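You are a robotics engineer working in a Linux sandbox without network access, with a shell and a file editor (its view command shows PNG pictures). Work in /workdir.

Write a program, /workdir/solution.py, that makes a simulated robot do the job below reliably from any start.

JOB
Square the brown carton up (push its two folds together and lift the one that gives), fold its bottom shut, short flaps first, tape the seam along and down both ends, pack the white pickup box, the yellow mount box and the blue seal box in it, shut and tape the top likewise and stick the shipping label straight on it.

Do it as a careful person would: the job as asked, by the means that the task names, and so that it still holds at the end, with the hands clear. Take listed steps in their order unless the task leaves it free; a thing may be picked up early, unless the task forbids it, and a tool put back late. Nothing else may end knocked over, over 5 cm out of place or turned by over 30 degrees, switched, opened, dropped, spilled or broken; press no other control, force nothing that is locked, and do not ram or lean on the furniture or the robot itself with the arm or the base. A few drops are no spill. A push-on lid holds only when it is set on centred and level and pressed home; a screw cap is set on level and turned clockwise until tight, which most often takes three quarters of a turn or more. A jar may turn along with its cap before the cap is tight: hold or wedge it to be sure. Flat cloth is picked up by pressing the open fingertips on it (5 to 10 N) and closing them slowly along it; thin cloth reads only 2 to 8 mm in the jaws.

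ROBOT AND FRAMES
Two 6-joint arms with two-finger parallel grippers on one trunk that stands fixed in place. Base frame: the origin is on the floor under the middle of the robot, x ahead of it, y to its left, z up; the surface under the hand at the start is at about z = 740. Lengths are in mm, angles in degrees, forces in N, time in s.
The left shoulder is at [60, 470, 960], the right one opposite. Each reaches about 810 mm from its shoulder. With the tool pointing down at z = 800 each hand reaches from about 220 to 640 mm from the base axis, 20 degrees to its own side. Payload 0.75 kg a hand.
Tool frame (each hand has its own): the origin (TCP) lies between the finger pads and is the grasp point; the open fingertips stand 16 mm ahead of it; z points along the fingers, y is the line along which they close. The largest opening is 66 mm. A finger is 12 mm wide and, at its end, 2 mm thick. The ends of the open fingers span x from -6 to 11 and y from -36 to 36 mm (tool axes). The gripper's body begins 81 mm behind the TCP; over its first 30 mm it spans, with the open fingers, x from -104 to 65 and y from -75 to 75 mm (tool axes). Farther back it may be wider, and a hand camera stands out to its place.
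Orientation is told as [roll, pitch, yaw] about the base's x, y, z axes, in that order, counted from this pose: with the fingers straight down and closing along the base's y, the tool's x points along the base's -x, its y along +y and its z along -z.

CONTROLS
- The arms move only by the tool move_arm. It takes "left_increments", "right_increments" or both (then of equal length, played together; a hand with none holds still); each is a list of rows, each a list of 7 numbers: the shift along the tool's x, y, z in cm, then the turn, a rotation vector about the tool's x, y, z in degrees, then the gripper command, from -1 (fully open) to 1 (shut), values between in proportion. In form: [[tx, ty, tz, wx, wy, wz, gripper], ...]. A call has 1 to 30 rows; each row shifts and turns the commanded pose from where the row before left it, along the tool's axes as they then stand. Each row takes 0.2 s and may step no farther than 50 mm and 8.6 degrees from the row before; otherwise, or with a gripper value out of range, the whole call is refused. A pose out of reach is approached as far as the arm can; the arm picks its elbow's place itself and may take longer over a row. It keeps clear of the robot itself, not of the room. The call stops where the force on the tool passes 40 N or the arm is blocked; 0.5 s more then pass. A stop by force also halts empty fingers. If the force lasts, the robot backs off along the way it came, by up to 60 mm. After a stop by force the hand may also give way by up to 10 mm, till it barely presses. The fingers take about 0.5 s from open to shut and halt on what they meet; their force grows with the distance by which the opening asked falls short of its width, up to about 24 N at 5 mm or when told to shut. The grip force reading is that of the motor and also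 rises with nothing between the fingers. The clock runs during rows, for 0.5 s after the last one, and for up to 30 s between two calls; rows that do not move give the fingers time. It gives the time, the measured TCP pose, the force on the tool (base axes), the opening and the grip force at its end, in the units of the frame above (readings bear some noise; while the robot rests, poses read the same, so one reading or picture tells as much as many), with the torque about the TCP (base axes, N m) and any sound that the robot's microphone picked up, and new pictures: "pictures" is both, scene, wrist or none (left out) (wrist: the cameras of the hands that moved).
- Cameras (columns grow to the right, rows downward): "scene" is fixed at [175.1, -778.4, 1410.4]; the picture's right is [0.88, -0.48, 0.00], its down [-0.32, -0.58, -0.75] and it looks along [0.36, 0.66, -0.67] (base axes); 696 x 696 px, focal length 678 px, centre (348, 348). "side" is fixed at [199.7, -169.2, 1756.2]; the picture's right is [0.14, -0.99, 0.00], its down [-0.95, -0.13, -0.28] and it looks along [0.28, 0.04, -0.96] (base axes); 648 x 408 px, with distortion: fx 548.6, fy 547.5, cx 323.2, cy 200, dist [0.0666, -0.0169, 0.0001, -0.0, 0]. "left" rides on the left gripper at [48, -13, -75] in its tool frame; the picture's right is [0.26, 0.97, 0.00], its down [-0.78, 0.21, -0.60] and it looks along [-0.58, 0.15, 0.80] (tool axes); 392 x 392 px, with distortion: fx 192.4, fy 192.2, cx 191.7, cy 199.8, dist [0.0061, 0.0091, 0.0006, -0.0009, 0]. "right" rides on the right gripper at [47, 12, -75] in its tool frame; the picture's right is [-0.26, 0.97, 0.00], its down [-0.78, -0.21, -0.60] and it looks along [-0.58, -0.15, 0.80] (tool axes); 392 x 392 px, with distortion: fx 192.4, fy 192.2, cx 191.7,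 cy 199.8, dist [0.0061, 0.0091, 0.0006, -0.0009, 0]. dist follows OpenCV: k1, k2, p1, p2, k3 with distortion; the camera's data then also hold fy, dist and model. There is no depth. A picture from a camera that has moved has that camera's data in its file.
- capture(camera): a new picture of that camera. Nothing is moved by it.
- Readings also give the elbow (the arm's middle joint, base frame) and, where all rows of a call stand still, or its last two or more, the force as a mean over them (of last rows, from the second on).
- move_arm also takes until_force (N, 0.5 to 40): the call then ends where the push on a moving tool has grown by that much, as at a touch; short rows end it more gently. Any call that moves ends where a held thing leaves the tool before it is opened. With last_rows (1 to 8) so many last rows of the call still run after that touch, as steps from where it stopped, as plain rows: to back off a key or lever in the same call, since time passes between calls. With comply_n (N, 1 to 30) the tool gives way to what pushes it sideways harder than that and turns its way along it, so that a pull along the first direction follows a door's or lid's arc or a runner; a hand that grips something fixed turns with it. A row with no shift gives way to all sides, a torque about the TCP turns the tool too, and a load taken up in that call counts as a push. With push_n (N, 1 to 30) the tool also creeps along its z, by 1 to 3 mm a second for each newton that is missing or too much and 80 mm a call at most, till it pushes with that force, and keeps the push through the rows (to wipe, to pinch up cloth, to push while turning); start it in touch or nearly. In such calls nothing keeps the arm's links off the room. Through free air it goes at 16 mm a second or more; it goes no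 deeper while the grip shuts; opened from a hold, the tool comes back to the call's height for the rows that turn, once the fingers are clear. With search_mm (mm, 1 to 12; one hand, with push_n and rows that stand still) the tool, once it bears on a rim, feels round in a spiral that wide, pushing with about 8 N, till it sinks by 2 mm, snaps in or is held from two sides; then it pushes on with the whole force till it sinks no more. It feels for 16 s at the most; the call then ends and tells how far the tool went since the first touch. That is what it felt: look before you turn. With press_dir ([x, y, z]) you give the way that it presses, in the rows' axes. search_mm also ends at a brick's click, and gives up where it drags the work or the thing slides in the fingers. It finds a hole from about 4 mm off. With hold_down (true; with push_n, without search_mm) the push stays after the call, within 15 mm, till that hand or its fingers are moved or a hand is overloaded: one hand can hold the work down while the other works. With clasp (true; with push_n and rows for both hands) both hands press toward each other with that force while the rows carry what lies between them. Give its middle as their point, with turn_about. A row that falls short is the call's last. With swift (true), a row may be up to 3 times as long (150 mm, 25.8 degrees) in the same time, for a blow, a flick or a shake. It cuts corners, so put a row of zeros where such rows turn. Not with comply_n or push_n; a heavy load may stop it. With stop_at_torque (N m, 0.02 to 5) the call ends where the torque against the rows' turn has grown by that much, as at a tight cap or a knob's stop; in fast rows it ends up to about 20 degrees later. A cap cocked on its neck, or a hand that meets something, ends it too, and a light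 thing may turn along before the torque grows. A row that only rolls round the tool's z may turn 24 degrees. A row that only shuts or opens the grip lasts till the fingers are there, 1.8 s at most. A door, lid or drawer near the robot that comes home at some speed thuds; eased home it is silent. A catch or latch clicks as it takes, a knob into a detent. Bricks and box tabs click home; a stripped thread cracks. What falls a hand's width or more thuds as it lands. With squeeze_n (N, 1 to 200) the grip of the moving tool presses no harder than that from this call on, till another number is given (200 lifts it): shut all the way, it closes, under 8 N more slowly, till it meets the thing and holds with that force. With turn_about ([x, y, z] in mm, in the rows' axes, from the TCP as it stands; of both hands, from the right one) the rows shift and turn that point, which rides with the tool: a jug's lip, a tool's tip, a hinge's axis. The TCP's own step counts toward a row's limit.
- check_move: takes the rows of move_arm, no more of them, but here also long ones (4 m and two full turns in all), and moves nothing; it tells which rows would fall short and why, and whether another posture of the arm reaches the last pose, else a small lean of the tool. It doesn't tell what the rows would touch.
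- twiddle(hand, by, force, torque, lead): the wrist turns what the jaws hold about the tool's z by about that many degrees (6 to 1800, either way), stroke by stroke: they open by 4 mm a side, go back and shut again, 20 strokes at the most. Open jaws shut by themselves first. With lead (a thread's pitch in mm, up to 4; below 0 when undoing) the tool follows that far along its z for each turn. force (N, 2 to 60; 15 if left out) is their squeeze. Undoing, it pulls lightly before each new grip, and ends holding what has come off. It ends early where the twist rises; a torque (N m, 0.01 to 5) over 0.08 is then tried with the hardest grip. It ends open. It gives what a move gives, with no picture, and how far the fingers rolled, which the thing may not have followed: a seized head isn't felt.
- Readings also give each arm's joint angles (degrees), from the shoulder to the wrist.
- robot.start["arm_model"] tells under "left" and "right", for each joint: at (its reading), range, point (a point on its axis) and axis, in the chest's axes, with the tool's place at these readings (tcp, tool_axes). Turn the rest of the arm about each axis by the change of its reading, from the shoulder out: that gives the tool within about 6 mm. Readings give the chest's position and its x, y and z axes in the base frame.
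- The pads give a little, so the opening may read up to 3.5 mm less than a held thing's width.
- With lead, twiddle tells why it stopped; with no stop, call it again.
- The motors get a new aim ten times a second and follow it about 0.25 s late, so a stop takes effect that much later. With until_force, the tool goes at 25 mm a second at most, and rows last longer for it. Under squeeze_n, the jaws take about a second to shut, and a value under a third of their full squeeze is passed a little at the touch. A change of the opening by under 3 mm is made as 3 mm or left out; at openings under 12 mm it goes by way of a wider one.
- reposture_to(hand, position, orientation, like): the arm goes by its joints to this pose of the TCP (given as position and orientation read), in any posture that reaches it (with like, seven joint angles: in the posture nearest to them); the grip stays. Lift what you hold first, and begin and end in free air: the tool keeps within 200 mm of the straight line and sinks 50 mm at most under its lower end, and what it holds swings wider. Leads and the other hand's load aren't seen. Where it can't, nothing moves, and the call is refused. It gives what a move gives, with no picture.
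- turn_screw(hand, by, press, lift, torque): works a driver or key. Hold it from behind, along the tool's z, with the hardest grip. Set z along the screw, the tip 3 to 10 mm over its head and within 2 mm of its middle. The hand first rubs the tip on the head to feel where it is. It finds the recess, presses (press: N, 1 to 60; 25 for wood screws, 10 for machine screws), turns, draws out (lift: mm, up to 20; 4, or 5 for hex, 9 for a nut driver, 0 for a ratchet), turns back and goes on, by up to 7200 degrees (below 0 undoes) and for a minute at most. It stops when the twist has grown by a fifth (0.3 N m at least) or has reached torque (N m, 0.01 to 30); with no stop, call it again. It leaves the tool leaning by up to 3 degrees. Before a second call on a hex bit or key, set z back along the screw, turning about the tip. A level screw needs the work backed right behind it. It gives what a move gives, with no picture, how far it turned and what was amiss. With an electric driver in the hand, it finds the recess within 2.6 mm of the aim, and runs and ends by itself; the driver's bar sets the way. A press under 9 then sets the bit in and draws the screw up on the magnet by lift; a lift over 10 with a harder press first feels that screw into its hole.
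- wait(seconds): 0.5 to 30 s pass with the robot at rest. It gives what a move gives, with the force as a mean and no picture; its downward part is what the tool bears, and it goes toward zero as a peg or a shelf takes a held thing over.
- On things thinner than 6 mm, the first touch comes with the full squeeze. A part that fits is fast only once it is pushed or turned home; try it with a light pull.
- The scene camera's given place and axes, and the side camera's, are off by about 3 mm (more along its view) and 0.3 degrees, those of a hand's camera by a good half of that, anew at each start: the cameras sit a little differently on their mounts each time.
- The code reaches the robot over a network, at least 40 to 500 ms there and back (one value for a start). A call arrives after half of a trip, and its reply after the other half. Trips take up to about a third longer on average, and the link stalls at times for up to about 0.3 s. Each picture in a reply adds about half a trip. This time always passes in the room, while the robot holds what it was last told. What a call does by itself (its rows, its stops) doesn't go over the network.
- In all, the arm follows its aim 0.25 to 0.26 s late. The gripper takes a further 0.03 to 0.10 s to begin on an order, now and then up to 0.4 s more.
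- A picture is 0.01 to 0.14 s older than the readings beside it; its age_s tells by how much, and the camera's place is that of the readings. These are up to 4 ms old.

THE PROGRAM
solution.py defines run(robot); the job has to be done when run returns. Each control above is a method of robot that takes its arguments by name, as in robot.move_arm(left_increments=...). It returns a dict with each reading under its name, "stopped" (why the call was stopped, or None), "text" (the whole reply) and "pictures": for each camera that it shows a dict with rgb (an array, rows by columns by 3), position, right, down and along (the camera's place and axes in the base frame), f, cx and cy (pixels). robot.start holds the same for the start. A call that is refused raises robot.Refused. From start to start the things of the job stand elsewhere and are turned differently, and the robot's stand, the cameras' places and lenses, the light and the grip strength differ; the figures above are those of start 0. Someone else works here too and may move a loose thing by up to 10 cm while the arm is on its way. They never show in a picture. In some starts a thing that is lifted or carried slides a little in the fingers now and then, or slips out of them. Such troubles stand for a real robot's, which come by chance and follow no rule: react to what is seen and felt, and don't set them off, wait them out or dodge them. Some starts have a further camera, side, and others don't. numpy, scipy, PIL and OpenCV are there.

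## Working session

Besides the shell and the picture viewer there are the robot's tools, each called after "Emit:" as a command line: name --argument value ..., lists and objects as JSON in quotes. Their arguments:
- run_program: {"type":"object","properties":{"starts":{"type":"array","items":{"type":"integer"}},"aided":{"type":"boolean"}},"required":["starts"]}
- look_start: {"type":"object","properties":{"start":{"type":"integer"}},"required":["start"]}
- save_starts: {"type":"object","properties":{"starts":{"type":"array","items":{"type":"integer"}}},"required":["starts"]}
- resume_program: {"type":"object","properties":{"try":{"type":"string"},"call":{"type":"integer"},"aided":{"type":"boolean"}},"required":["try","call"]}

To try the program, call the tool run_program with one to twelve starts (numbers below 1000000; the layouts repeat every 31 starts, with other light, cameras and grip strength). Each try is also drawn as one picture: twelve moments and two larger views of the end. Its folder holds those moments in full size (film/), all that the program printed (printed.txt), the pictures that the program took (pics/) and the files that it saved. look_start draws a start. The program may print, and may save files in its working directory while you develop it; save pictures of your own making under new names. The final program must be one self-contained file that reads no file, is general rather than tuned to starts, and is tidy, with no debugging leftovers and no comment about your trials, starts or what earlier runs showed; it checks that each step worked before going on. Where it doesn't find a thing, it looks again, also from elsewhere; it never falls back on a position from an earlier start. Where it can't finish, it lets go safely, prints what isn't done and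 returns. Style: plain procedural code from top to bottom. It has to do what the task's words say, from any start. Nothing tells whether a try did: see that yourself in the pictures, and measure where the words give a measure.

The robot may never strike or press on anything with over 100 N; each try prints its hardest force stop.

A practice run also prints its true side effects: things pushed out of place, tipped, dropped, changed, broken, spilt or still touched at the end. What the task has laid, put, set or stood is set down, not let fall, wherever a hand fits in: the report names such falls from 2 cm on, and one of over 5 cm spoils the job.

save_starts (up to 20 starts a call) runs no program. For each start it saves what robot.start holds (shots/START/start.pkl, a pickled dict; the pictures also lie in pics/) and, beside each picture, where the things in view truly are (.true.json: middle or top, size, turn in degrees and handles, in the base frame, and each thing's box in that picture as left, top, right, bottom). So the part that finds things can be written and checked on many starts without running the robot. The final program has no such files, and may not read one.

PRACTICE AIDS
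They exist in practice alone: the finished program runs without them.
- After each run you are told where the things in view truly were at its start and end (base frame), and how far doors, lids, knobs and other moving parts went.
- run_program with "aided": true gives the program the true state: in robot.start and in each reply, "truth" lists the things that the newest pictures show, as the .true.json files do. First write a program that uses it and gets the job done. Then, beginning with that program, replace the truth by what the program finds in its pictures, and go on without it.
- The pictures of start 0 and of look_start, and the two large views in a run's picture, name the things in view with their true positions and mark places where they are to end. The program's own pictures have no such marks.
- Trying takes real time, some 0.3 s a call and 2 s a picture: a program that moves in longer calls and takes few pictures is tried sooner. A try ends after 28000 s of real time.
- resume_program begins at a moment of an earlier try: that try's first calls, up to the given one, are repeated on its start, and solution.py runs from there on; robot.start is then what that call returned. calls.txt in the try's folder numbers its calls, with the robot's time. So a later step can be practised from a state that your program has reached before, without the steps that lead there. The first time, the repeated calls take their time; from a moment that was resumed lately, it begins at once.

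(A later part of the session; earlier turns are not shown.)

```bash
cd /workdir; cat dev/p/0_geometry.py dev/p/1_0motion.py
```

```text
"""Erects a flat carton, tapes its bottom, packs three boxes, tapes its top and labels it.

Lengths are in mm, angles in degrees and forces in N. Poses are 4x4 matrices in the base frame.
Everything is found with the two hand cameras, after the arms have been calibrated on the flat carton.
"""
from itertools import product
from types import SimpleNamespace

import cv2
import numpy as np
from scipy.ndimage import gaussian_filter, map_coordinates
from scipy.spatial import cKDTree
from scipy.spatial.transform import Rotation


class Trouble(Exception):
    """A step did not work."""


# ---------------------------------------------------------------- geometry

X, Y, Z = np.eye(3)


def sin(angle):
    return np.sin(np.radians(angle))


def cos(angle):
    return np.cos(np.radians(angle))


def wrap(angle, period=360):
    return (angle + period / 2) % period - period / 2


def bearing(vector):
    return np.degrees(np.arctan2(vector[1], vector[0]))


def norm(vector):
    return float(np.linalg.norm(vector))


def unit(vector):
    return np.asarray(vector, float) / norm(vector)


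def rx(angle):
    c, s = cos(angle), sin(angle)
    return np.array([[1, 0, 0], [0, c, -s], [0, s, c]])


def ry(angle):
    c, s = cos(angle), sin(angle)
    return np.array([[c, 0, s], [0, 1, 0], [-s, 0, c]])


def rz(angle):
    c, s = cos(angle), sin(angle)
    return np.array([[c, -s, 0], [s, c, 0], [0, 0, 1]])


def rotation(vector):
    return cv2.Rodrigues(np.radians(np.asarray(vector, float)))[0]


def rotation_vector(matrix):
    return Rotation.from_matrix(matrix).as_rotvec(degrees=True)


def axes(z, y):
    """The orientation with this z axis whose y axis is nearest to y."""
    z = unit(z)
    y = unit(y - z * np.dot(y, z))
    return np.column_stack([np.cross(y, z), y, z])


def pose(position=(0, 0, 0), orientation=np.eye(3)):
    matrix = np.eye(4)
    matrix[:3, :3], matrix[:3, 3] = orientation, position
    return matrix


def turned(orientation, about=(0, 0, 0)):
    return pose(about - orientation @ about, orientation)


def inverse(frame):
    return pose(-frame[:3, :3].T @ frame[:3, 3], frame[:3, :3].T)


def shifted(frame, shift):
    return pose(frame[:3, 3] + shift, frame[:3, :3])


def apply(frame, points):
    return np.asarray(points, float) @ frame[:3, :3].T + frame[:3, 3]


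def blend(a, b, share):
    turn = rotation_vector(a[:3, :3].T @ b[:3, :3])
    return pose(a[:3, 3] + (b[:3, 3] - a[:3, 3]) * share, a[:3, :3] @ rotation(turn * share))


def shares(count):
    return np.arange(1, count + 1) / count


# A solid is a cuboid, given as the pose of its middle and its half sizes.
CORNERS = np.array(list(product((-1, 1), repeat=3)), float)
EDGES = np.array([(a, b) for a in range(8) for b in range(a) if np.abs(CORNERS[a] - CORNERS[b]).sum() == 2])


def cuboid(low, high, frame=np.eye(4)):
    return frame @ pose(np.add(low, high) / 2), np.abs(np.subtract(high, low)) / 2


def placed(frame, solids):
    return [(frame @ middle, half) for middle, half in solids]


def corners(solids):
    return np.array([apply(middle, CORNERS * half) for middle, half in solids])


def wire(solids, spacing):
    """Points along the edges of the solids."""
    return np.vstack([np.linspace(box[a], box[b], int(norm(box[a] - box[b]) / spacing) + 2)
                      for box in corners(solids) for a, b in EDGES])


def gap(points, solids):
    """The least distance of the points from the solids; below zero where one is inside."""
    least = 999.0
    for middle, half in solids:
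        out = np.abs((points - middle[:3, 3]) @ middle[:3, :3]) - half
        least = min(least, (np.linalg.norm(np.maximum(out, 0), axis=1) + np.minimum(out.max(1), 0)).min())
    return least


# ---------------------------------------------------------------- the arms' build

LEFT, RIGHT = SIDES = ("left", "right")
OTHER = {LEFT: RIGHT, RIGHT: LEFT}
SIGN = {LEFT: -1, RIGHT: 1}
SHOULDER = {LEFT: np.array([60.0, 470, 960]), RIGHT: np.array([60.0, -470, 960])}
UPPER_ARM, FOREARM, HAND = np.array([60.0, 0, 300]), 300.0, 199.7
REACH = norm(UPPER_ARM) + FOREARM
LIMITS = np.array([[-175, 175], [-104, 70], [2, 178], [-175, 175], [-105, 126], [-175, 175]], float)
STIFFNESS = np.array([70, 230, 350, 55, 200, 10.0])  # N m per radian
HAND_WEIGHT = np.array([0, 8.5, 7.5, 4, 4, 0])  # the weight at the hand that each joint's motor does not allow for
FRICTION = np.array([0.05, 0.45, 0.25, 0.1, 0.1, 0.1])  # the angle by which each joint trails its aim
TOOL_AXES = np.array([[0, 0, 1.0], [0, 1, 0], [-1, 0, 0]])
DOWN = np.diag([-1.0, 1, -1])
OPEN = 66.0
mounting = {side: np.eye(4) for side in SIDES}  # how far each arm stands off its nominal place

# Points of the hand, in the tool's frame.
TIP, PAD, TIP_EDGE = np.array([3.5, 0, 16]), np.array([3.5, 0, 10]), np.array([9.5, 0, 16])
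HAND_BODY = np.vstack([
    wire([cuboid((-43, -75, -102), (27, 75, -81)), cuboid((36, -24, -95), (62, 24, -68)),
          cuboid((-123, -33, -137), (-60, 33, -93))], 10),
    wire([cuboid((-45, -32, -170), (28, 32, -102)), cuboid((-28, -28, -225), (28, 28, -170))], 28)])
FINGER = np.vstack([np.vstack([np.linspace(tip, (x, y, -50), 10), np.linspace((x, y, -58), (x, y, -74), 3)])
                    for tip, x, y in (((-2.5, 0, 16), -33, 0), ((9.5, 0, 16), 26, 0),
                                      ((-2.5, 2, 16), -33, 27), ((9.5, 2, 16), 26, 27))])


def hand_points(opening):
    finger = FINGER + Y * opening / 2
    return np.vstack([HAND_BODY, finger, finger * (1, -1, 1)])


def chain(side, joints):
    """The tool's pose, and a point on each joint's axis with that axis."""
    s = SIGN[side]
    waist = rz(s * joints[0])
    upper = waist @ ry(joints[1])
    fore = upper @ ry(joints[2] - 90)
    rolled = fore @ rx(s * joints[3])
    bent = rolled @ ry(joints[4])
    elbow = SHOULDER[side] + upper @ UPPER_ARM
    wrist = elbow + FOREARM * fore[:, 0]
    tool = pose(wrist + HAND * bent[:, 0], bent @ rx(s * joints[5]) @ TOOL_AXES)
    points = np.array([SHOULDER[side], SHOULDER[side], elbow, wrist, wrist, wrist])
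    spindles = np.array([s * Z, waist[:, 1], waist[:, 1], s * fore[:, 0], rolled[:, 1], s * bent[:, 0]])
    return mounting[side] @ tool, apply(mounting[side], points), spindles


def tool_pose(side, joints):
    return chain(side, joints)[0]


def joints_for(side, tool, near=None):
    """The joint angles for a tool pose, or None where it is too far away."""
    s, tool = SIGN[side], inverse(mounting[side]) @ tool
    wrist = apply(tool, -HAND * Z) - SHOULDER[side]
    out, span, upper = norm(wrist[:2]), norm(wrist), norm(UPPER_ARM)
    if span > REACH - 0.5:
        return None
    inner = np.degrees(np.arccos(min(1, (upper ** 2 + span ** 2 - FOREARM ** 2) / (2 * upper * span))))
    rise = bearing((out, wrist[2])) + inner
    shoulder = bearing(UPPER_ARM[::2]) - rise
    pitch = -bearing((out - upper * cos(rise), wrist[2] - upper * sin(rise)))
    m = (rz(bearing(wrist)) @ ry(pitch)).T @ tool[:3, :3] @ TOOL_AXES.T
    bend, roll, spin = np.degrees(np.arccos(np.clip(m[0, 0], -1, 1))), bearing((-m[2, 0], m[1, 0])), bearing(m[0, :0:-1])
    both = [np.array([s * bearing(wrist), shoulder, pitch + 90 - shoulder,
                      s * wrap(roll + flip), way * bend, s * wrap(spin + flip)]) for flip, way in ((0, 1), (180, -1))]
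    if near is None:
        return both[0] if abs(both[0][3]) < 125 else both[1]
    return min((near + wrap(joints - near) for joints in both), key=lambda joints: np.abs(joints - near).sum())


def margin(joints):
    """How far the joints are from their limits."""
    return -99.0 if joints is None else np.minimum(joints - LIMITS[:, 0], LIMITS[:, 1] - joints).min()


def aimed(point, z, y, at=TIP):
    """The tool pose with these z and y axes that puts the hand's point `at` on `point`."""
    orientation = axes(z, y)
    return pose(point - orientation @ at, orientation)


def leaning(point, tilt, towards, roll=0, at=TIP):
    """The tool pose that points `tilt` off straight down, at the bearing `towards`, with `at` on `point`."""
    orientation = rz(towards) @ ry(-tilt) @ DOWN @ rz(roll)
    return pose(point - orientation @ at, orientation)


def eased(side, tool, spare=12, most=64):
    """The pose, leant towards the shoulder about the fingertips as far as the reach needs."""
    tip = apply(tool, TIP)
    hinge = np.cross(unit((tip - SHOULDER[side]) * (1, 1, 0)), Z)
    for angle in range(most):
        leant = turned(rotation(hinge * angle), tip) @ tool
        if norm(apply(inverse(mounting[side]) @ leant, -HAND * Z) - SHOULDER[side]) < REACH - spare:
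            return leant
    return tool


# ---------------------------------------------------------------- moving the arms

TABLE = 740.0
FIXTURES = {"stand": cuboid((-420, -700, 735), (178, 700, 835)), "table": cuboid((-500, -1500, 640), (1500, 1500, TABLE))}
REST = np.array([5.0, -15, 85, 0, 100, 5])

# What is known of the arms and of the things on the table; run() fills these in.
world = SimpleNamespace(robot=None)
arms = {}
things = {}


def say(text):
    print(text, flush=True)


def take_readings(reply):
    for side, arm in arms.items():
        if side + "_position" in reply:
            turn = Rotation.from_euler("xyz", reply[side + "_orientation"], degrees=True).as_matrix()
            coarse = np.delete(reply[side + "_joint angles"], 2)
            fine = joints_for(side, mounting[side] @ pose(reply[side + "_position"], turn @ DOWN), coarse)
            arm.read = fine if fine is not None and np.abs(fine - coarse).max() < 1.5 else coarse
            arm.opening, arm.force = reply[side + "_opening"], np.array(reply[side + "_force"])
    return reply


def joints_now(side):
    return arms[side].read + arms[side].offset


def joints_aimed(side):
    return arms[side].sent + arms[side].offset


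def tool_now(side):
    return tool_pose(side, joints_now(side))


def tool_aimed(side):
    return tool_pose(side, joints_aimed(side))


def order_for(side, joints):
    """The pose to tell the robot for these readings of the joints."""
    return inverse(mounting[side]) @ tool_pose(side, joints)


def orders_for(side, poses):
    """What to tell the robot so that the hand goes through the poses, despite its sag and the joints' friction."""
    arm, orders = arms[side], []
    joints, way = arm.sent, arm.way
    for goal in poses:
        before, joints = joints, joints_for(side, eased(side, goal, 2, 15), joints + arm.offset)
        if joints is None or margin(joints - arm.offset) < 0:
            raise Trouble(f"the {side} hand cannot reach {np.round(goal[:3, 3])}")
        tool, points, spindles = chain(side, joints)
        torques = HAND_WEIGHT * (np.cross(spindles, apply(tool, -100 * Z) - points) @ Z)
        if arm.held == GUN:
            torques += GUN_WEIGHT * (np.cross(spindles, apply(tool @ arm.hold, GUN_MIDDLE) - points) @ Z)
        joints = joints - arm.offset
        way = np.clip(way + (joints - before) / 0.2, -1, 1)
        orders.append(order_for(side, joints + np.degrees(torques / 1000 / STIFFNESS) + way * FRICTION))
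    return orders, joints, way


def apart(a, b, step, turn):
    return max(norm(b[:3, 3] - a[:3, 3]) / step, norm(rotation_vector(a[:3, :3].T @ b[:3, :3])) / turn)


def divided(stages, step, turn):
    """The stages from the second on, with as many between them as keeps the steps and turns this small."""
    return [{side: blend(a[side], b[side], share) for side in a} for a, b in zip(stages, stages[1:])
            for share in shares(int(max(apart(a[side], b[side], step, turn) for side in a)) + 1)]


def rows_for(side, orders):
    steps = [inverse(a[side]) @ b[side] for a, b in zip(orders, orders[1:])]
    return [[*(step[:3, 3] / 10).tolist(), *rotation_vector(step[:3, :3]).tolist(), 1 - 2 * arms[side].jaws / OPEN]
            for step in steps]


def move(*stages, step=30, turn=7, pause=0, **options):
    """Moves through the stages, each a pose for one hand or both, and gives what was heard on the way."""
    sides, heard = list(stages[0]), ""
    path = divided([{side: tool_aimed(side) for side in sides}, *stages], step, turn) + [stages[-1]] * pause
    plans = {side: orders_for(side, [stage[side] for stage in path]) for side in sides}
    orders = [{side: arms[side].told for side in sides}]
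    orders += divided(orders + [{side: plans[side][0][k] for side in sides} for k in range(len(path))], 49, 8.4)
    for first in range(0, len(orders) - 1, 30):
        rows = {side + "_increments": rows_for(side, orders[first:first + 31]) for side in sides}
        reply = take_readings(world.robot.move_arm(**rows, **options))
        heard += str(reply.get("heard") or "")
        stopped = reply["stopped"] or next((key for key in reply if "out of reach" in key), None)
        if stopped:
            stand_still(sides)
            if "held thing" not in stopped or any(arms[side].load is not None for side in sides):
                raise Trouble(stopped)
            done = min(range(len(path)), key=lambda k: sum(apart(tool_now(side), path[k][side], step, turn) for side in sides))
            return heard + move(*path[min(done + 1, len(path) - 1):], step=step + 1, turn=turn + 0.1, **options)
    for side in sides:
        arm = arms[side]
        arm.told, arm.way = orders[-1][side], plans[side][2]
        arm.sent = joints_for(side, tool_pose(side, plans[side][1]), arm.read)
    return heard


def stand_still(sides):
    """After a stop, the robot aims at where the hands are."""
    for side in sides:
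        arm = arms[side]
        arm.sent, arm.told, arm.way = arm.read.copy(), order_for(side, arm.read), np.zeros(6)


def restate(side):
    """Tells the robot the hand's aim outright; steps that are added up let the aim wander."""
    arm = arms[side]
    turn = Rotation.from_matrix(arm.told[:3, :3] @ DOWN).as_euler("xyz", degrees=True)
    try:
        take_readings(world.robot.reposture_to(hand=side, position=arm.told[:3, 3].tolist(), orientation=turn.tolist(),
                                               like=np.insert(arm.read, 2, 0).tolist()))
    except world.robot.Refused as why:
        note("restate refused", str(why)[:80])
        take_readings(world.robot.wait(seconds=0.5))


def settle(goals, within=1.5, tries=2):
    """Takes out the sag and the friction by which the soft arms fall short of their aim."""
    for _ in range(tries):
        better = {}
        for side, goal in goals.items():
            joints = joints_for(side, goal, joints_now(side))
            if norm(goal[:3, 3] - tool_now(side)[:3, 3]) > within and joints is not None:
                better[side] = tool_pose(side, joints_aimed(side) + joints - joints_now(side))
        if better:
            move(better)


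def go(*stages, **options):
    move(*stages, **options)
    settle(stages[-1])


def pushing(side, tool, force, at=TIP):
    """The aim that makes the soft arm push with this force at the hand's point `at` when it stands at `tool`."""
    tool = eased(side, tool, 6, 15)
    joints = joints_for(side, tool, joints_aimed(side))
    if joints is None:
        raise Trouble(f"the {side} hand cannot reach {np.round(tool[:3, 3])}")
    _, points, spindles = chain(side, joints)
    torques = np.cross(spindles, apply(tool, at) - points) @ force / 1000
    return tool_pose(side, joints + np.degrees(torques / STIFFNESS))


def jaws(sides, opening, squeeze=200):
    for side in sides:
        arms[side].jaws = float(np.clip(opening, 0, OPEN))
    move({side: tool_aimed(side) for side in sides}, pause=2, squeeze_n=squeeze)


def raised(goals, height):
    return {side: shifted(goal, height * Z) for side, goal in goals.items()}


def withdraw(sides, shift):
    move({side: eased(side, shifted(tool_aimed(side), shift), 2) for side in sides})


def obstacles(but=()):
    return [solid for name, solid in FIXTURES.items() if name not in but] + [
        solid for name, thing in things.items() if name not in but and thing.frame is not None
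        for solid in placed(thing.frame, thing.solids)]


def arm_points(side, joints):
    """Points of the hand with its load, and points along the middle of the arm's links."""
    tool, points, _ = chain(side, joints)
    hand = hand_points(max(arms[side].opening, arms[side].jaws))
    if arms[side].load is not None:
        hand = np.vstack([hand, arms[side].load])
    return apply(tool, hand), np.vstack([np.linspace(points[2], points[3], 12), np.linspace(points[1], points[2], 8)])


def clearance(side, postures, solids, other=None):
    """The least room that the arm has in these postures, from the solids and from the other arm."""
    hand, links = (np.vstack(part) for part in zip(*(arm_points(side, joints) for joints in postures)))
    far_hand, far_links = map(cKDTree, arm_points(OTHER[side], joints_now(OTHER[side]) if other is None else other))
    room = [gap(hand, solids), gap(links, solids) - 30]
    for tree, points, thickness in ((far_hand, hand, 0), (far_hand, links, 30), (far_links, hand, 30), (far_links, links, 60)):
        room.append(tree.query(points, distance_upper_bound=thickness + 60)[0].min() - thickness)
    return min(room)


def between(a, b):
    return [a + (b - a) * share for share in shares(int(np.abs(b - a).max() / 4.5) + 1)]


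def room_for(stages, but=()):
    """The least room that the arms have in the stages, from their joints' limits and from everything known."""
    solids, least = obstacles(but), 999
    for stage in stages:
        postures = {side: joints_for(side, tool) for side, tool in stage.items()}
        least = min(least, *(4 * (margin(joints) - 3) for joints in postures.values()))
        if least < 0:
            break
        least = min(least, *(clearance(side, [joints], solids, postures.get(OTHER[side], REST))
                             for side, joints in postures.items()))
    return least


def travel(side, goal, but=(), want=25):
    """Takes a hand to a pose, or to a posture, by a way that keeps clear of everything known."""
    start, end = joints_aimed(side), goal if goal.ndim == 1 else joints_for(side, goal)
    if margin(end) < 0:
        raise Trouble(f"the {side} hand cannot reach {np.round(goal[:3, 3])}")
    solids = obstacles(but)
    if clearance(side, [end], solids) < 2:
        raise Trouble(f"the {side} hand has no room where it is to go")
    want = min(want, clearance(side, [start, end], solids) - 2)

    def retreats(joints):
        tool = tool_pose(side, joints)
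        back = unit((SHOULDER[side] - tool[:3, 3]) * (1, 1, 0))
        shifts = (60 * Z, 140 * Z, 90 * (back + Z), 200 * back + 130 * Z, 100 * back + 240 * Z, -70 * tool[:3, 2])
        vias = [joints_for(side, eased(side, shifted(tool, shift)), joints) for shift in shifts]
        return [[]] + [[via] for via in vias if margin(via) > 6]

    routes = [[start, *a, *middle, *b, end] for a in retreats(start) for b in retreats(end) for middle in ([], [REST])]
    known, best, most = {}, None, -999
    for route in sorted(routes, key=lambda r: np.abs(np.diff(r, axis=0)).max(1).sum()):
        room = 999
        for a, b in zip(route, route[1:]):
            if room > most:
                key = a.tobytes() + b.tobytes()
                if key not in known:
                    known[key] = clearance(side, between(a, b), solids)
                room = min(room, known[key])
        if room > most:
            best, most = route, room
        if most >= want:
            break
    if most < min(want, 4):
        raise Trouble(f"the {side} hand finds no free way")
    move(*({side: tool_pose(side, joints)} for a, b in zip(best, best[1:]) for joints in between(a, b)), step=46, turn=8.2)
    restate(side)


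def rest(*sides):
    for side in sides:
        if np.abs(joints_aimed(side) - REST).max() > 8:
            travel(side, REST)


def bring(stage, but=()):
    """Takes both hands to their poses, first the one to which the other is less in the way."""
    for side in sorted(stage, key=lambda side: -clearance(side, [joints_for(side, stage[side], REST)], [])):
        if clearance(side, [joints_for(side, stage[side])], []) < 25:
            rest(OTHER[side])
        travel(side, stage[side], but)


def wake(robot):
    world.robot, world.packed = robot, []
    things.clear()
    for side in SIDES:
        mounting[side] = np.eye(4)
        arms[side] = SimpleNamespace(offset=np.zeros(6), held=None, load=None, jaws=OPEN)
    take_readings(robot.start)
    stand_still(SIDES)
    for side, arm in arms.items():
        arm.lens = arm.mount = inverse(tool_now(side)) @ camera_in(robot.start["pictures"][side])
```

```bash
cd /workdir; cat dev/p/5_erect.py
```

```text
# ---------------------------------------------------------------- erecting the carton

ACROSS = -90.0  # the carton's yaw when its long walls face the robot


def carton_views(sides):
    carton, views = things[CARTON], []
    middle = carton.frame[:3, 3]
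    for side in sides:
        tilt = 15 if carton.skew < 15 else 45
        views.append(look_at(side, middle, tilt, bearing(middle - SHOULDER[side]), 290))
        if OTHER[side] in sides:
            rest(side)
    return views


def fit_carton(views, starts, slack=1.0):
    """Fits the carton's place, its skew and its bent flaps to the views, beginning at each x, y, yaw and skew."""
    carton = things[CARTON]
    bent = [flap for flap, angle in carton.flaps.items() if angle < 75]

    def shape(values):
        solids = carton_shape(values[3], {**carton.flaps, **dict(zip(bent, values[4:]))})
        return placed(carton_frame(values[:3], carton.upright, solids), solids)

    spread = np.array([15, 15, 5, 3 if carton.upright else 8] + [6] * len(bent))
    reaches = (14 * slack, 8, 4, 2.5)
    values, support, in_sight = max((fit_shape(views, brown, shape, [*start, *map(carton.flaps.get, bent)], spread,
                                               reaches=reaches) for start in starts), key=lambda result: result[1])
    note(CARTON, values, support, in_sight)
    if support < 0.6 or in_sight < 60:
        return False
    carton.skew = max(values[3], FLAT)
    carton.flaps.update(zip(bent, values[4:]))
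    set_carton(values[:3])
    return True


def measure_carton(skews=()):
    """Finds the carton anew with both hands' cameras; skews are those that it may have besides the last one."""
    carton, views = things[CARTON], []
    place, skews = place_of(carton.frame), (carton.skew, *skews)
    for more in (lambda: carton_views(sorted(SIDES, key=lambda side: np.abs(joints_aimed(side) - REST).max(), reverse=True)),
                 second_survey):
        views += more()
        if fit_carton(views, [(*place, skew) for skew in skews]):
            return
        shifts = product((-70, 0, 70), (-70, 0, 70), (0,))
        if fit_carton(views, [(*place + shift, skew) for shift in shifts for skew in skews], 2.5):
            return
    raise Trouble("the carton is not as expected")


def pressing_flat(place, sides, lead):
    """Open fingertips on the flat carton; the hands stand side by side when it has turned by `lead` more."""
    frame, spacing = on_table(*place) @ pose(orientation=rz(lead)), 98 * (len(sides) - 1)
    return {side: eased(side, frame @ leaning((SIGN[side] * spacing, -spacing / 4, 3.4 * CARD), 0, 90 + 20 * SIGN[side]))
            for side in sides}


def drag(start, end, sides, lead):
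    """Slides the flat carton over the table under the pressing fingertips."""
    stage = pressing_flat(start, sides, lead)
    jaws(sides, OPEN)
    bring({side: over(side, tool, 45) for side, tool in stage.items()})
    go(raised(stage, 12), step=12)
    lags = {side: (tool_aimed(side)[:3, 3] - tool_now(side)[:3, 3]) * (1, 1, 0) for side in sides}
    count = int(max(norm((end - start)[:2]) / 25, abs(end[2] - start[2]) / 10)) + 1
    for share in (0, *shares(count), 1, 1):
        stage = pressing_flat(start + (end - start) * share, sides, lead)
        move({side: pushing(side, shifted(stage[side], lags[side]), -5.5 * Z) for side in sides}, step=9)
        for side in sides:
            lag = lags[side] + 0.7 * (apply(stage[side], TIP) - apply(tool_now(side), TIP)) * (1, 1, 0)
            lags[side] = lag / max(1, norm(lag) / 45)
    move({side: pushing(side, tool_now(side), -4 * Z) for side in sides}, step=12)
    move({side: over(side, tool_now(side), 50) for side in sides}, step=15)
    set_carton(end)


def next_drag(start, goal, but=()):
    """The stroke that takes the flat carton nearest to its goal, of those that have room."""
    solids, edges, choice = obstacles([CARTON, "table", "stand", *but]), wire(FLAT_SHAPE[::3] + FLAT_SHAPE[1::3], 40), []
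    turn = np.clip(goal[2] - start[2], -35, 35)
    for along, sideways, turning, sides in product((1, 0.5, 0), (1, 0.5, 0), (1, 0.5, 0), (SIDES, [RIGHT], [LEFT])):
        end = start + np.array([along, sideways, 0]) * (goal - start) + (0, 0, turning * turn)
        if (len(sides) == 2 or not turning) and norm((end - start) * (1, 1, 4)) > 8:
            choice.append((norm((goal - end) * (1, 1, 4)) + 20 * (len(sides) == 1), end, sides))
    for _, end, sides in sorted(choice, key=lambda entry: entry[0]):
        places, lead = np.linspace(start, end, 4), ACROSS - (start[2] + end[2]) / 2
        stages = [pressing_flat(place, sides, lead) for place in places]
        if (max(abs(tool[2, 2] + 1) for stage in stages for tool in stage.values()) < 1 - cos(12)
                and min(gap(apply(on_table(*place), edges), solids) for place in places[1:]) > 3
                and room_for(stages, [CARTON, "table", *but]) > 10):
            return end, sides, lead
    raise Trouble("the flat carton cannot be slid into place")


def slide_into_place():
    for _ in range(9):
        measure_carton()
        start = place_of(things[CARTON].frame)
        start[2] = ACROSS + wrap(start[2] - ACROSS)
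        if (np.abs(world.flat_place - start) < (12, 15, 5)).all():
            return
        drag(start, *next_drag(start, world.flat_place))
    raise Trouble("the flat carton does not follow the fingers")


def left_fold(place, skew):
    """The frame on the table under the fold at the left end of the front wall."""
    return on_table(*place) @ pose(-(LONG + SHORT * cos(skew)) / 2 * X)


def at_left_fold(fold, x, z):
    return fold @ leaning((x - 3, 0, z), 50, 0, 90, at=TIP - 2 * Y)


def at_right_fold(fold, x, z):
    return fold @ leaning((x + 8.5, -world.dodge, z), 46, 180 - world.dodge, at=TIP_EDGE)


def push_folds_together(force):
    """Squeezes the flat carton between its two folds, lifts the right one and swings it up, sliding it to the middle."""
    fold, width = left_fold(place_of(things[CARTON].frame), FLAT), LONG + SHORT
    slide, floor = np.clip(fold[1, 3] - 85, 0, 120), dict.fromkeys(SIDES, 0)

    def apart_by(out, z):
        return {LEFT: at_left_fold(fold, -out, z), RIGHT: at_right_fold(fold, width + out, z)}

    def squeeze(x, z, push, press=0, slid=0):
        """Gives the distance between the fingertips that this leads to."""
        left = at_left_fold(fold, slid, floor[LEFT] + 5 * (slid > 0))
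        right = at_right_fold(fold, x + slid, floor[RIGHT] + z)
        move({LEFT: pushing(LEFT, left, push * fold[:3, 0] + (2 * fold[:3, 0] if slid > 0 else -2.5 * Z)),
              RIGHT: pushing(RIGHT, right, -push * fold[:3, 0] - press * Z)}, step=6)
        tips = [apply(inverse(fold) @ tool_now(side), TIP) for side in SIDES]
        note("squeeze", push, *tips)
        return norm(tips[1] - tips[0])

    def swing_up(skew, push):
        return squeeze(LONG + SHORT * cos(skew), SHORT * sin(skew) - 8, push, slid=slide * max(skew - 45, 0) / 52)

    jaws(SIDES, 0)
    bring(apart_by(15, 70))
    go(apart_by(10, 12))
    stage = apart_by(7, 0)
    move({side: pushing(side, stage[side], -6 * Z) for side in SIDES}, step=4)
    floor = {side: tool_now(side)[2, 3] - stage[side][2, 3] for side in SIDES}
    note("floor", *floor.values())
    for push in (force, force + 3):
        span = [squeeze(width + 2 * out, 0, part * push, 2.5, -out) for out, part in ((7, 0), (0, 0.25), (0, 0.6), (0, 1))][-1]
        squeeze(width, 5, push)
        squeeze(width, 15, push)
        given = span - [swing_up(skew, part * push) for skew, part in ((14, 0.75), (22, 0.5), (32, 0.3))][-1]
        if given > 5:
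            break
        squeeze(width, 10, 8)
    if 5 < given < 24:
        for skew, push in ((45, 4), (48, 4), (60, 3), (75, 2), (88, 2), (97, 2)):
            swing_up(skew, push)
        move(*({RIGHT: at_right_fold(fold, slide + LONG + out, z)} for out, z in ((15, 150), (45, 165), (60, 200))), step=6)
        things[CARTON].skew = 38.0
        set_carton(place_of(fold @ pose((slide + (LONG + SHORT * cos(38)) / 2) * X)))
    else:
        move({side: tool_now(side) for side in SIDES}, step=6)
        withdraw([RIGHT], 70 * Z + 20 * fold[:3, 0])
    withdraw([LEFT], 22 * Z - 20 * fold[:3, 0])
    withdraw([LEFT], 95 * Z - 50 * fold[:3, 0])


def overbend():
    """Swings the walls well past square, so that they spring back to square."""
    carton = things[CARTON]
    fold, start = left_fold(place_of(carton.frame), carton.skew), min(carton.skew, 85)

    def fork(skew, tilt=18, inward=58, lift=0, push=0, press=0):
        corner = np.array([LONG + 6 + SHORT * cos(skew) - inward, 0, 2 * CARD + SHORT * sin(skew) + lift])
        tool = fold @ leaning(corner, tilt, 180, 90, at=np.array([0, OPEN / 2 + 1, TIP[2]]))
        return {RIGHT: pushing(RIGHT, eased(RIGHT, tool), -push * fold[:3, 0] - press * Z)}

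    jaws([LEFT], 0)
    jaws([RIGHT], OPEN)
    bring({LEFT: at_left_fold(fold, -35, 40), **fork(start, 32, 35, 60)})
    go({LEFT: at_left_fold(fold, -12, 10)})
    move({LEFT: pushing(LEFT, at_left_fold(fold, -4, 2), 2 * fold[:3, 0])}, step=5)
    move(fork(start, 32, 35, 8), step=8)
    move(*(fork(skew, 32, 50, 5, 3) for skew in np.linspace(start + 2, 90, 6)), step=8)
    move(fork(92, push=3, press=7), step=8)
    move({LEFT: at_left_fold(fold, -30, 15)}, {LEFT: at_left_fold(fold, -150, 200)}, step=20)
    rest(LEFT)
    move(*(fork(skew, tilt, 58 - (skew - 90) / 5, push=2, press=6) for skew, tilt in ((110, 18), (125, 15), (139, 11))), step=8)
    note("overbent", apply(inverse(fold) @ tool_now(RIGHT), TIP))
    move(*(fork(skew, tilt, 50, lift) for skew, tilt, lift in ((135, 14, 12), (120, 24, 16), (100, 30, 20), (80, 30, 25))), step=8)
    withdraw([RIGHT], 90 * Z + 50 * fold[:3, 0])
    carton.skew = 85.0
    set_carton(place_of(fold @ pose((LONG + SHORT * cos(85)) / 2 * X)))


def square_up():
    carton = things[CARTON]
    for force in (22, 22, 23, 24, 24, 24):
        if carton.skew < 15:
            slide_into_place()
            push_folds_together(force)
        else:
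            overbend()
        measure_carton(skews=(FLAT, 20, 55, 75))
        if carton.skew > 64:
            return
    raise Trouble("the carton does not stay square")


def stand_up():
    """Takes the lying carton by the short flaps of its open end, pulls it square and stands it on its far end."""
    carton = things[CARTON]
    start = carton.frame
    end = carton_frame((*world.spot, ACROSS), True, carton.solids)
    edge = np.array([0, end[2, 3] - TABLE, -SHORT / 2 - CARD])

    def pinch(frame, tilt=45, back=0, skew=91):
        wall = np.array([cos(skew), 0, sin(skew)])
        way = sin(tilt) * Y - cos(tilt) * wall
        middle = OPEN_END * (HINGE["left"] + FLAP - 15) * Y - 5 * wall - back * way
        return {side: frame @ aimed(middle + SIGN[side] * (LONG / 2 * X + CARD / 2 * np.cross(Y, wall)), way,
                                    np.cross(wall, Y), PAD) for side in SIDES}

    def tipped(angle):
        return end @ turned(rx(angle), edge)

    def carried(share):
        frame = blend(start, tipped(25), share)
        frame = shifted(frame, (TABLE - apply(frame, edge)[2] + min(15, 60 * share)) * Z)
        return pinch(frame, skew=np.interp(share, (0, 0.5), (carton.skew, 91)))

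    jaws(SIDES, 36)
    bring(raised(pinch(start, 45, 75, carton.skew), 50))
    move(pinch(start, 45, 75, carton.skew))
    go(pinch(start, 45, 35, carton.skew))
    go(pinch(start, 45, 0, carton.skew), step=12)
    jaws(SIDES, 0, 10)
    note("pinched", arms[LEFT].opening, arms[RIGHT].opening)
    if not all(0.8 < arms[side].opening < 8 for side in SIDES):
        raise Trouble("a short flap is not between the fingers")
    move(*map(carried, shares(12)), step=20, turn=8)
    move(pinch(tipped(25)), step=8)
    jaws(SIDES, 0, 3)
    move(*(raised(pinch(tipped(angle), 70 - angle), -2) for angle in (16, 8, 0)), step=8, pause=2)
    jaws(SIDES, 33)
    move({side: eased(side, shifted(tool, (-10, 0, 45)), 2) for side, tool in pinch(end, 85).items()})
    carton.upright, carton.skew = True, 89.0
    set_carton(place_of(end))
    measure_carton()
```

```bash
cd /workdir; cat dev/p/6_flaps.py
```

```text
# ---------------------------------------------------------------- turning the carton and shutting its flaps

SLANTED = -135.0  # the carton's yaw for taping
FRONT, BACK = ("front", OPEN_END), ("back", OPEN_END)
SHORT_FLAPS = ("left", OPEN_END), ("right", OPEN_END)


def seam_frame(frame=None):
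    """The frame on the open end of the standing carton, level with the hinges; x runs along the seam to the left."""
    return (things[CARTON].frame if frame is None else frame) @ pose(OPEN_END * HINGE["front"] * Y, rx(90) @ rz(180))


def bend(flaps):
    things[CARTON].flaps.update(flaps)
    set_carton()


def clasp(frame, lean, out=0, push=0):
    """Open fingertips on both end walls; the frame is between them, with x towards the left hand."""
    stage, at = {}, TIP - 6 * min(lean / 15, 1) * X
    for side in SIDES:
        way = SIGN[side]
        tool = frame @ aimed(-way * (LONG / 2 + CARD + out) * X, way * cos(lean) * X - sin(lean) * Z, way * Y, at)
        stage[side] = pushing(side, tool, way * push * frame[:3, 0], at) if push else tool
    return stage


def swing(goal):
    """Slides the standing carton between both hands to the goal's yaw, and as near to its x and y as that allows."""
    carton = things[CARTON]
    start, height = place_of(carton.frame), carton.frame[2, 3] - TABLE
    start[2] = goal[2] + wrap(start[2] - goal[2])
    first, last = (np.array([cos(yaw), sin(yaw), 0]) for yaw in (start[2], goal[2]))
    before, after = np.linalg.lstsq(np.column_stack([first, last])[:2], (goal - start)[:2], rcond=0.2)[0]
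    places = start + np.cumsum([0 * Z, before * first, (goal - start)[2] * Z, after * last], axis=0)
    frames = [on_table(*place) @ pose((height + 12) * Z, rz(180)) for place in places]
    push = 4 + 2 * len(world.packed)
    jaws(SIDES, OPEN)
    bring({side: over(side, tool, 60) for side, tool in clasp(frames[0], 62, 30).items()})
    go(clasp(frames[0], 62, 30), clasp(frames[0], 62, 12), step=15)
    move(clasp(frames[0], 62), clasp(frames[0], 62, push=push), step=6)
    move(*(clasp(blend(a, b, share), 62, push=push) for a, b in zip(frames, frames[1:])
           for share in shares(int(apart(a, b, 15, 5)) + 1)), step=15, pause=2)
    move(clasp(frames[-1], 62), clasp(frames[-1], 62, 25), step=8)
    move({side: over(side, tool, 70) for side, tool in clasp(frames[-1], 62, 30).items()})
    set_carton(places[-1])
    measure_carton()


def turn_to(yaw, spot=None):
    goal = np.array([*(world.spot if spot is None else spot), yaw])
    for _ in range(3):
        miss = wrap(goal - place_of(things[CARTON].frame))
        if abs(miss[2]) < 6 and abs(miss[:2] @ (cos(yaw), sin(yaw))) < 18:
            return
        swing(goal)
    raise Trouble("the carton does not follow the hands")


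def fold_short_flaps():
    """Folds both short flaps in, and starts the back flap over them, which keeps them down."""
    carton = things[CARTON]

    def straddle(angle, inner=-OPEN / 2 - 1, roll=0, press=0, reach=50, off=0):
        """One fingertip is on the short flap, `inner` from its middle; the other finger is farther to the back."""
        stage, face = {}, seam_frame() @ pose(orientation=rz(180))
        for side in SIDES:
            way = SIGN[side]
            flap = pose((way * LONG / 2, inner, -CARD), ry(-way * angle))
            tilt = max(84 - angle, 45)
            orientation = axes((-way * sin(tilt), 0, -cos(tilt)), way * Y) @ rz(-way * roll)
            point = apply(flap, (way * (4.5 + off), 0, reach)) - orientation @ (0, -way * (OPEN / 2 + 1), TIP[2])
            stage[side] = pushing(side, face @ pose(point, orientation), -press * Z, at=np.array([-8, -way * 40, -20]))
        return stage

    jaws(SIDES, OPEN)
    start = min(carton.flaps.get(flap, 0) for flap in SHORT_FLAPS)
    if start < 40:
        bring(straddle(start, reach=58, off=40))
        go(straddle(start, reach=58, off=12), step=20)
        move(*(straddle(angle, reach=58 if angle < 25 else 55) for angle in np.linspace(start, 110, 23)), step=8)
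        note("short flaps", *(apply(inverse(seam_frame()) @ tool_now(side), TIP) for side in SIDES))
        move(*(straddle(angle, reach=55) for angle in (90, 60, 40)), raised(straddle(40), 50))
        bend(dict.fromkeys(SHORT_FLAPS, 57.0))
        measure_carton()
    wide = min(54, 24 - 1.7 * min(carton.flaps.get(BACK, 0), 0))
    bring(raised(straddle(40, wide), 55))
    go(straddle(35, wide), step=15)
    move(*(straddle(angle, np.interp(angle, (80, 110), (wide, 26))) for angle in range(40, 111, 10)), step=12)
    move(straddle(105, 26, 15), straddle(105, 26, 30), step=10, turn=2.5)
    move(*(straddle(110, *stage, 10) for stage in ((22, 45), (20, 60), (18, 70), (15, 78))), step=10, turn=2.5)
    stage = straddle(100, 20, 75)
    move(stage, *({side: tool @ pose(-back * Z) for side, tool in stage.items()} for back in (25, 75)), step=15)
    bend({**dict.fromkeys(SHORT_FLAPS, 84.0), BACK: 27.0})
    measure_carton()


def on_long_flap(way, x, angle, reach, off=0):
    """A point on the outside of the front (way 1) or back flap, in the seam's frame, and the flap's inward normal."""
    flap = pose((x, way * SHORT / 2, 0), rx(way * angle))
    return apply(flap, (0, way * (4.5 + off), reach)), -way * flap[:3, 1]


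def fork_at(seam, point, towards=55, tilt=45, finger=0):
    return seam @ leaning(np.array(point, float), tilt, towards, at=TIP_EDGE + finger * Y)


def pinch_front_flap():
    """Takes the upright front flap with the left hand, and gives that hand's pose in the seam's frame."""
    seam, angle = seam_frame(), things[CARTON].flaps.get(FRONT, 0)
    hold = pose(SHORT / 2 * Y, rx(angle)) @ aimed(np.array([-35, CARD / 2, 55]), (-0.1, -0.1, -1), -Y, PAD)
    jaws([LEFT], 36)
    travel(LEFT, eased(LEFT, seam @ hold @ pose(-55 * Z), 4))
    go({LEFT: eased(LEFT, seam @ hold @ pose(-35 * Z), 4)})
    move({LEFT: seam @ hold}, step=12)
    jaws([LEFT], 0, 15)
    if not 0.8 < arms[LEFT].opening < 8:
        raise Trouble("the front flap is not between the fingers")
    return hold


def shut_long_flaps():
    """Turns the carton for taping and folds its long flaps; the right hand stays on them."""
    carton = things[CARTON]
    fresh = carton.flaps.get(FRONT, 0) < 20
    if world.packed or not fresh:
        turn_to(SLANTED)
    rest(RIGHT)
    if fresh:
        hold = pinch_front_flap()
        if not world.packed:
            start = seam_frame()
            set_carton((*world.spot, SLANTED))
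            move(*({LEFT: shifted(blend(start, seam_frame(), share) @ hold, 6 * Z)} for share in np.linspace(0, 1, 10)),
                 {LEFT: shifted(seam_frame() @ hold, -4 * Z)}, turn=4, step=12)
            set_carton(place_of(tool_now(LEFT) @ inverse(hold) @ pose(orientation=rz(180))))
    seam = seam_frame()

    def back_flap(angle, off=0, push=0, brace=0):
        point, inward = on_long_flap(-1, 25, angle, 55, off)
        return {RIGHT: pushing(RIGHT, fork_at(seam, point, finger=OPEN / 2), seam[:3, :3] @ (push * inward + brace * Y))}

    def front_flap(angle, off=0, push=0, reach=64):
        point, inward = on_long_flap(1, -15, angle, reach, off)
        return {LEFT: pushing(LEFT, seam @ leaning(point, 52, -90, at=TIP[2] * Z), push * seam[:3, :3] @ inward)}

    start = carton.flaps[BACK] - 2
    jaws([RIGHT], OPEN)
    travel(RIGHT, over(RIGHT, back_flap(start, 25)[RIGHT], 35))
    go(back_flap(start, 15))
    move(*(back_flap(angle, push=min(6, (angle - start) / 5)) for angle in np.linspace(start, 85, 7)),
         back_flap(90, push=17), step=10, turn=3)
    bend({BACK: 90.0})
    start = carton.flaps.get(FRONT, 0)
    if fresh:
        jaws([LEFT], 33)
        move({LEFT: eased(LEFT, seam @ hold @ pose(-50 * Z), 4)})
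    jaws([LEFT], 0)
    travel(LEFT, over(LEFT, front_flap(start, 25)[LEFT], 40))
    go(front_flap(start, 10), step=15)
    move(*({**front_flap(angle, push=6), **back_flap(90, push=17, brace=6 * cos(angle))}
           for angle in np.linspace(start, 60, 6)[1:]), step=7, turn=3)
    move({**front_flap(75, push=6, reach=58), **back_flap(90, push=13)},
         {**front_flap(90, push=12, reach=52), **back_flap(90, push=13)}, step=8, turn=3)
    bend({FRONT: 90.0})
    heights = [apply(inverse(seam) @ tool_now(side), TIP) for side in SIDES]
    note("long flaps", *heights)
    if max(height[2] for height in heights) > 20:
        raise Trouble("the long flaps do not go down")
    move({RIGHT: fork_at(seam, (55, -39, 8))}, {RIGHT: fork_at(seam, (55, 0, 8))},
         {RIGHT: pushing(RIGHT, fork_at(seam, (55, 0, CARD)), -14 * Z)}, step=8)
    move({LEFT: seam @ leaning(np.array([-25, 90, 60]), 52, -90)})
    note("held", apply(inverse(seam) @ tool_now(RIGHT), TIP_EDGE))
```

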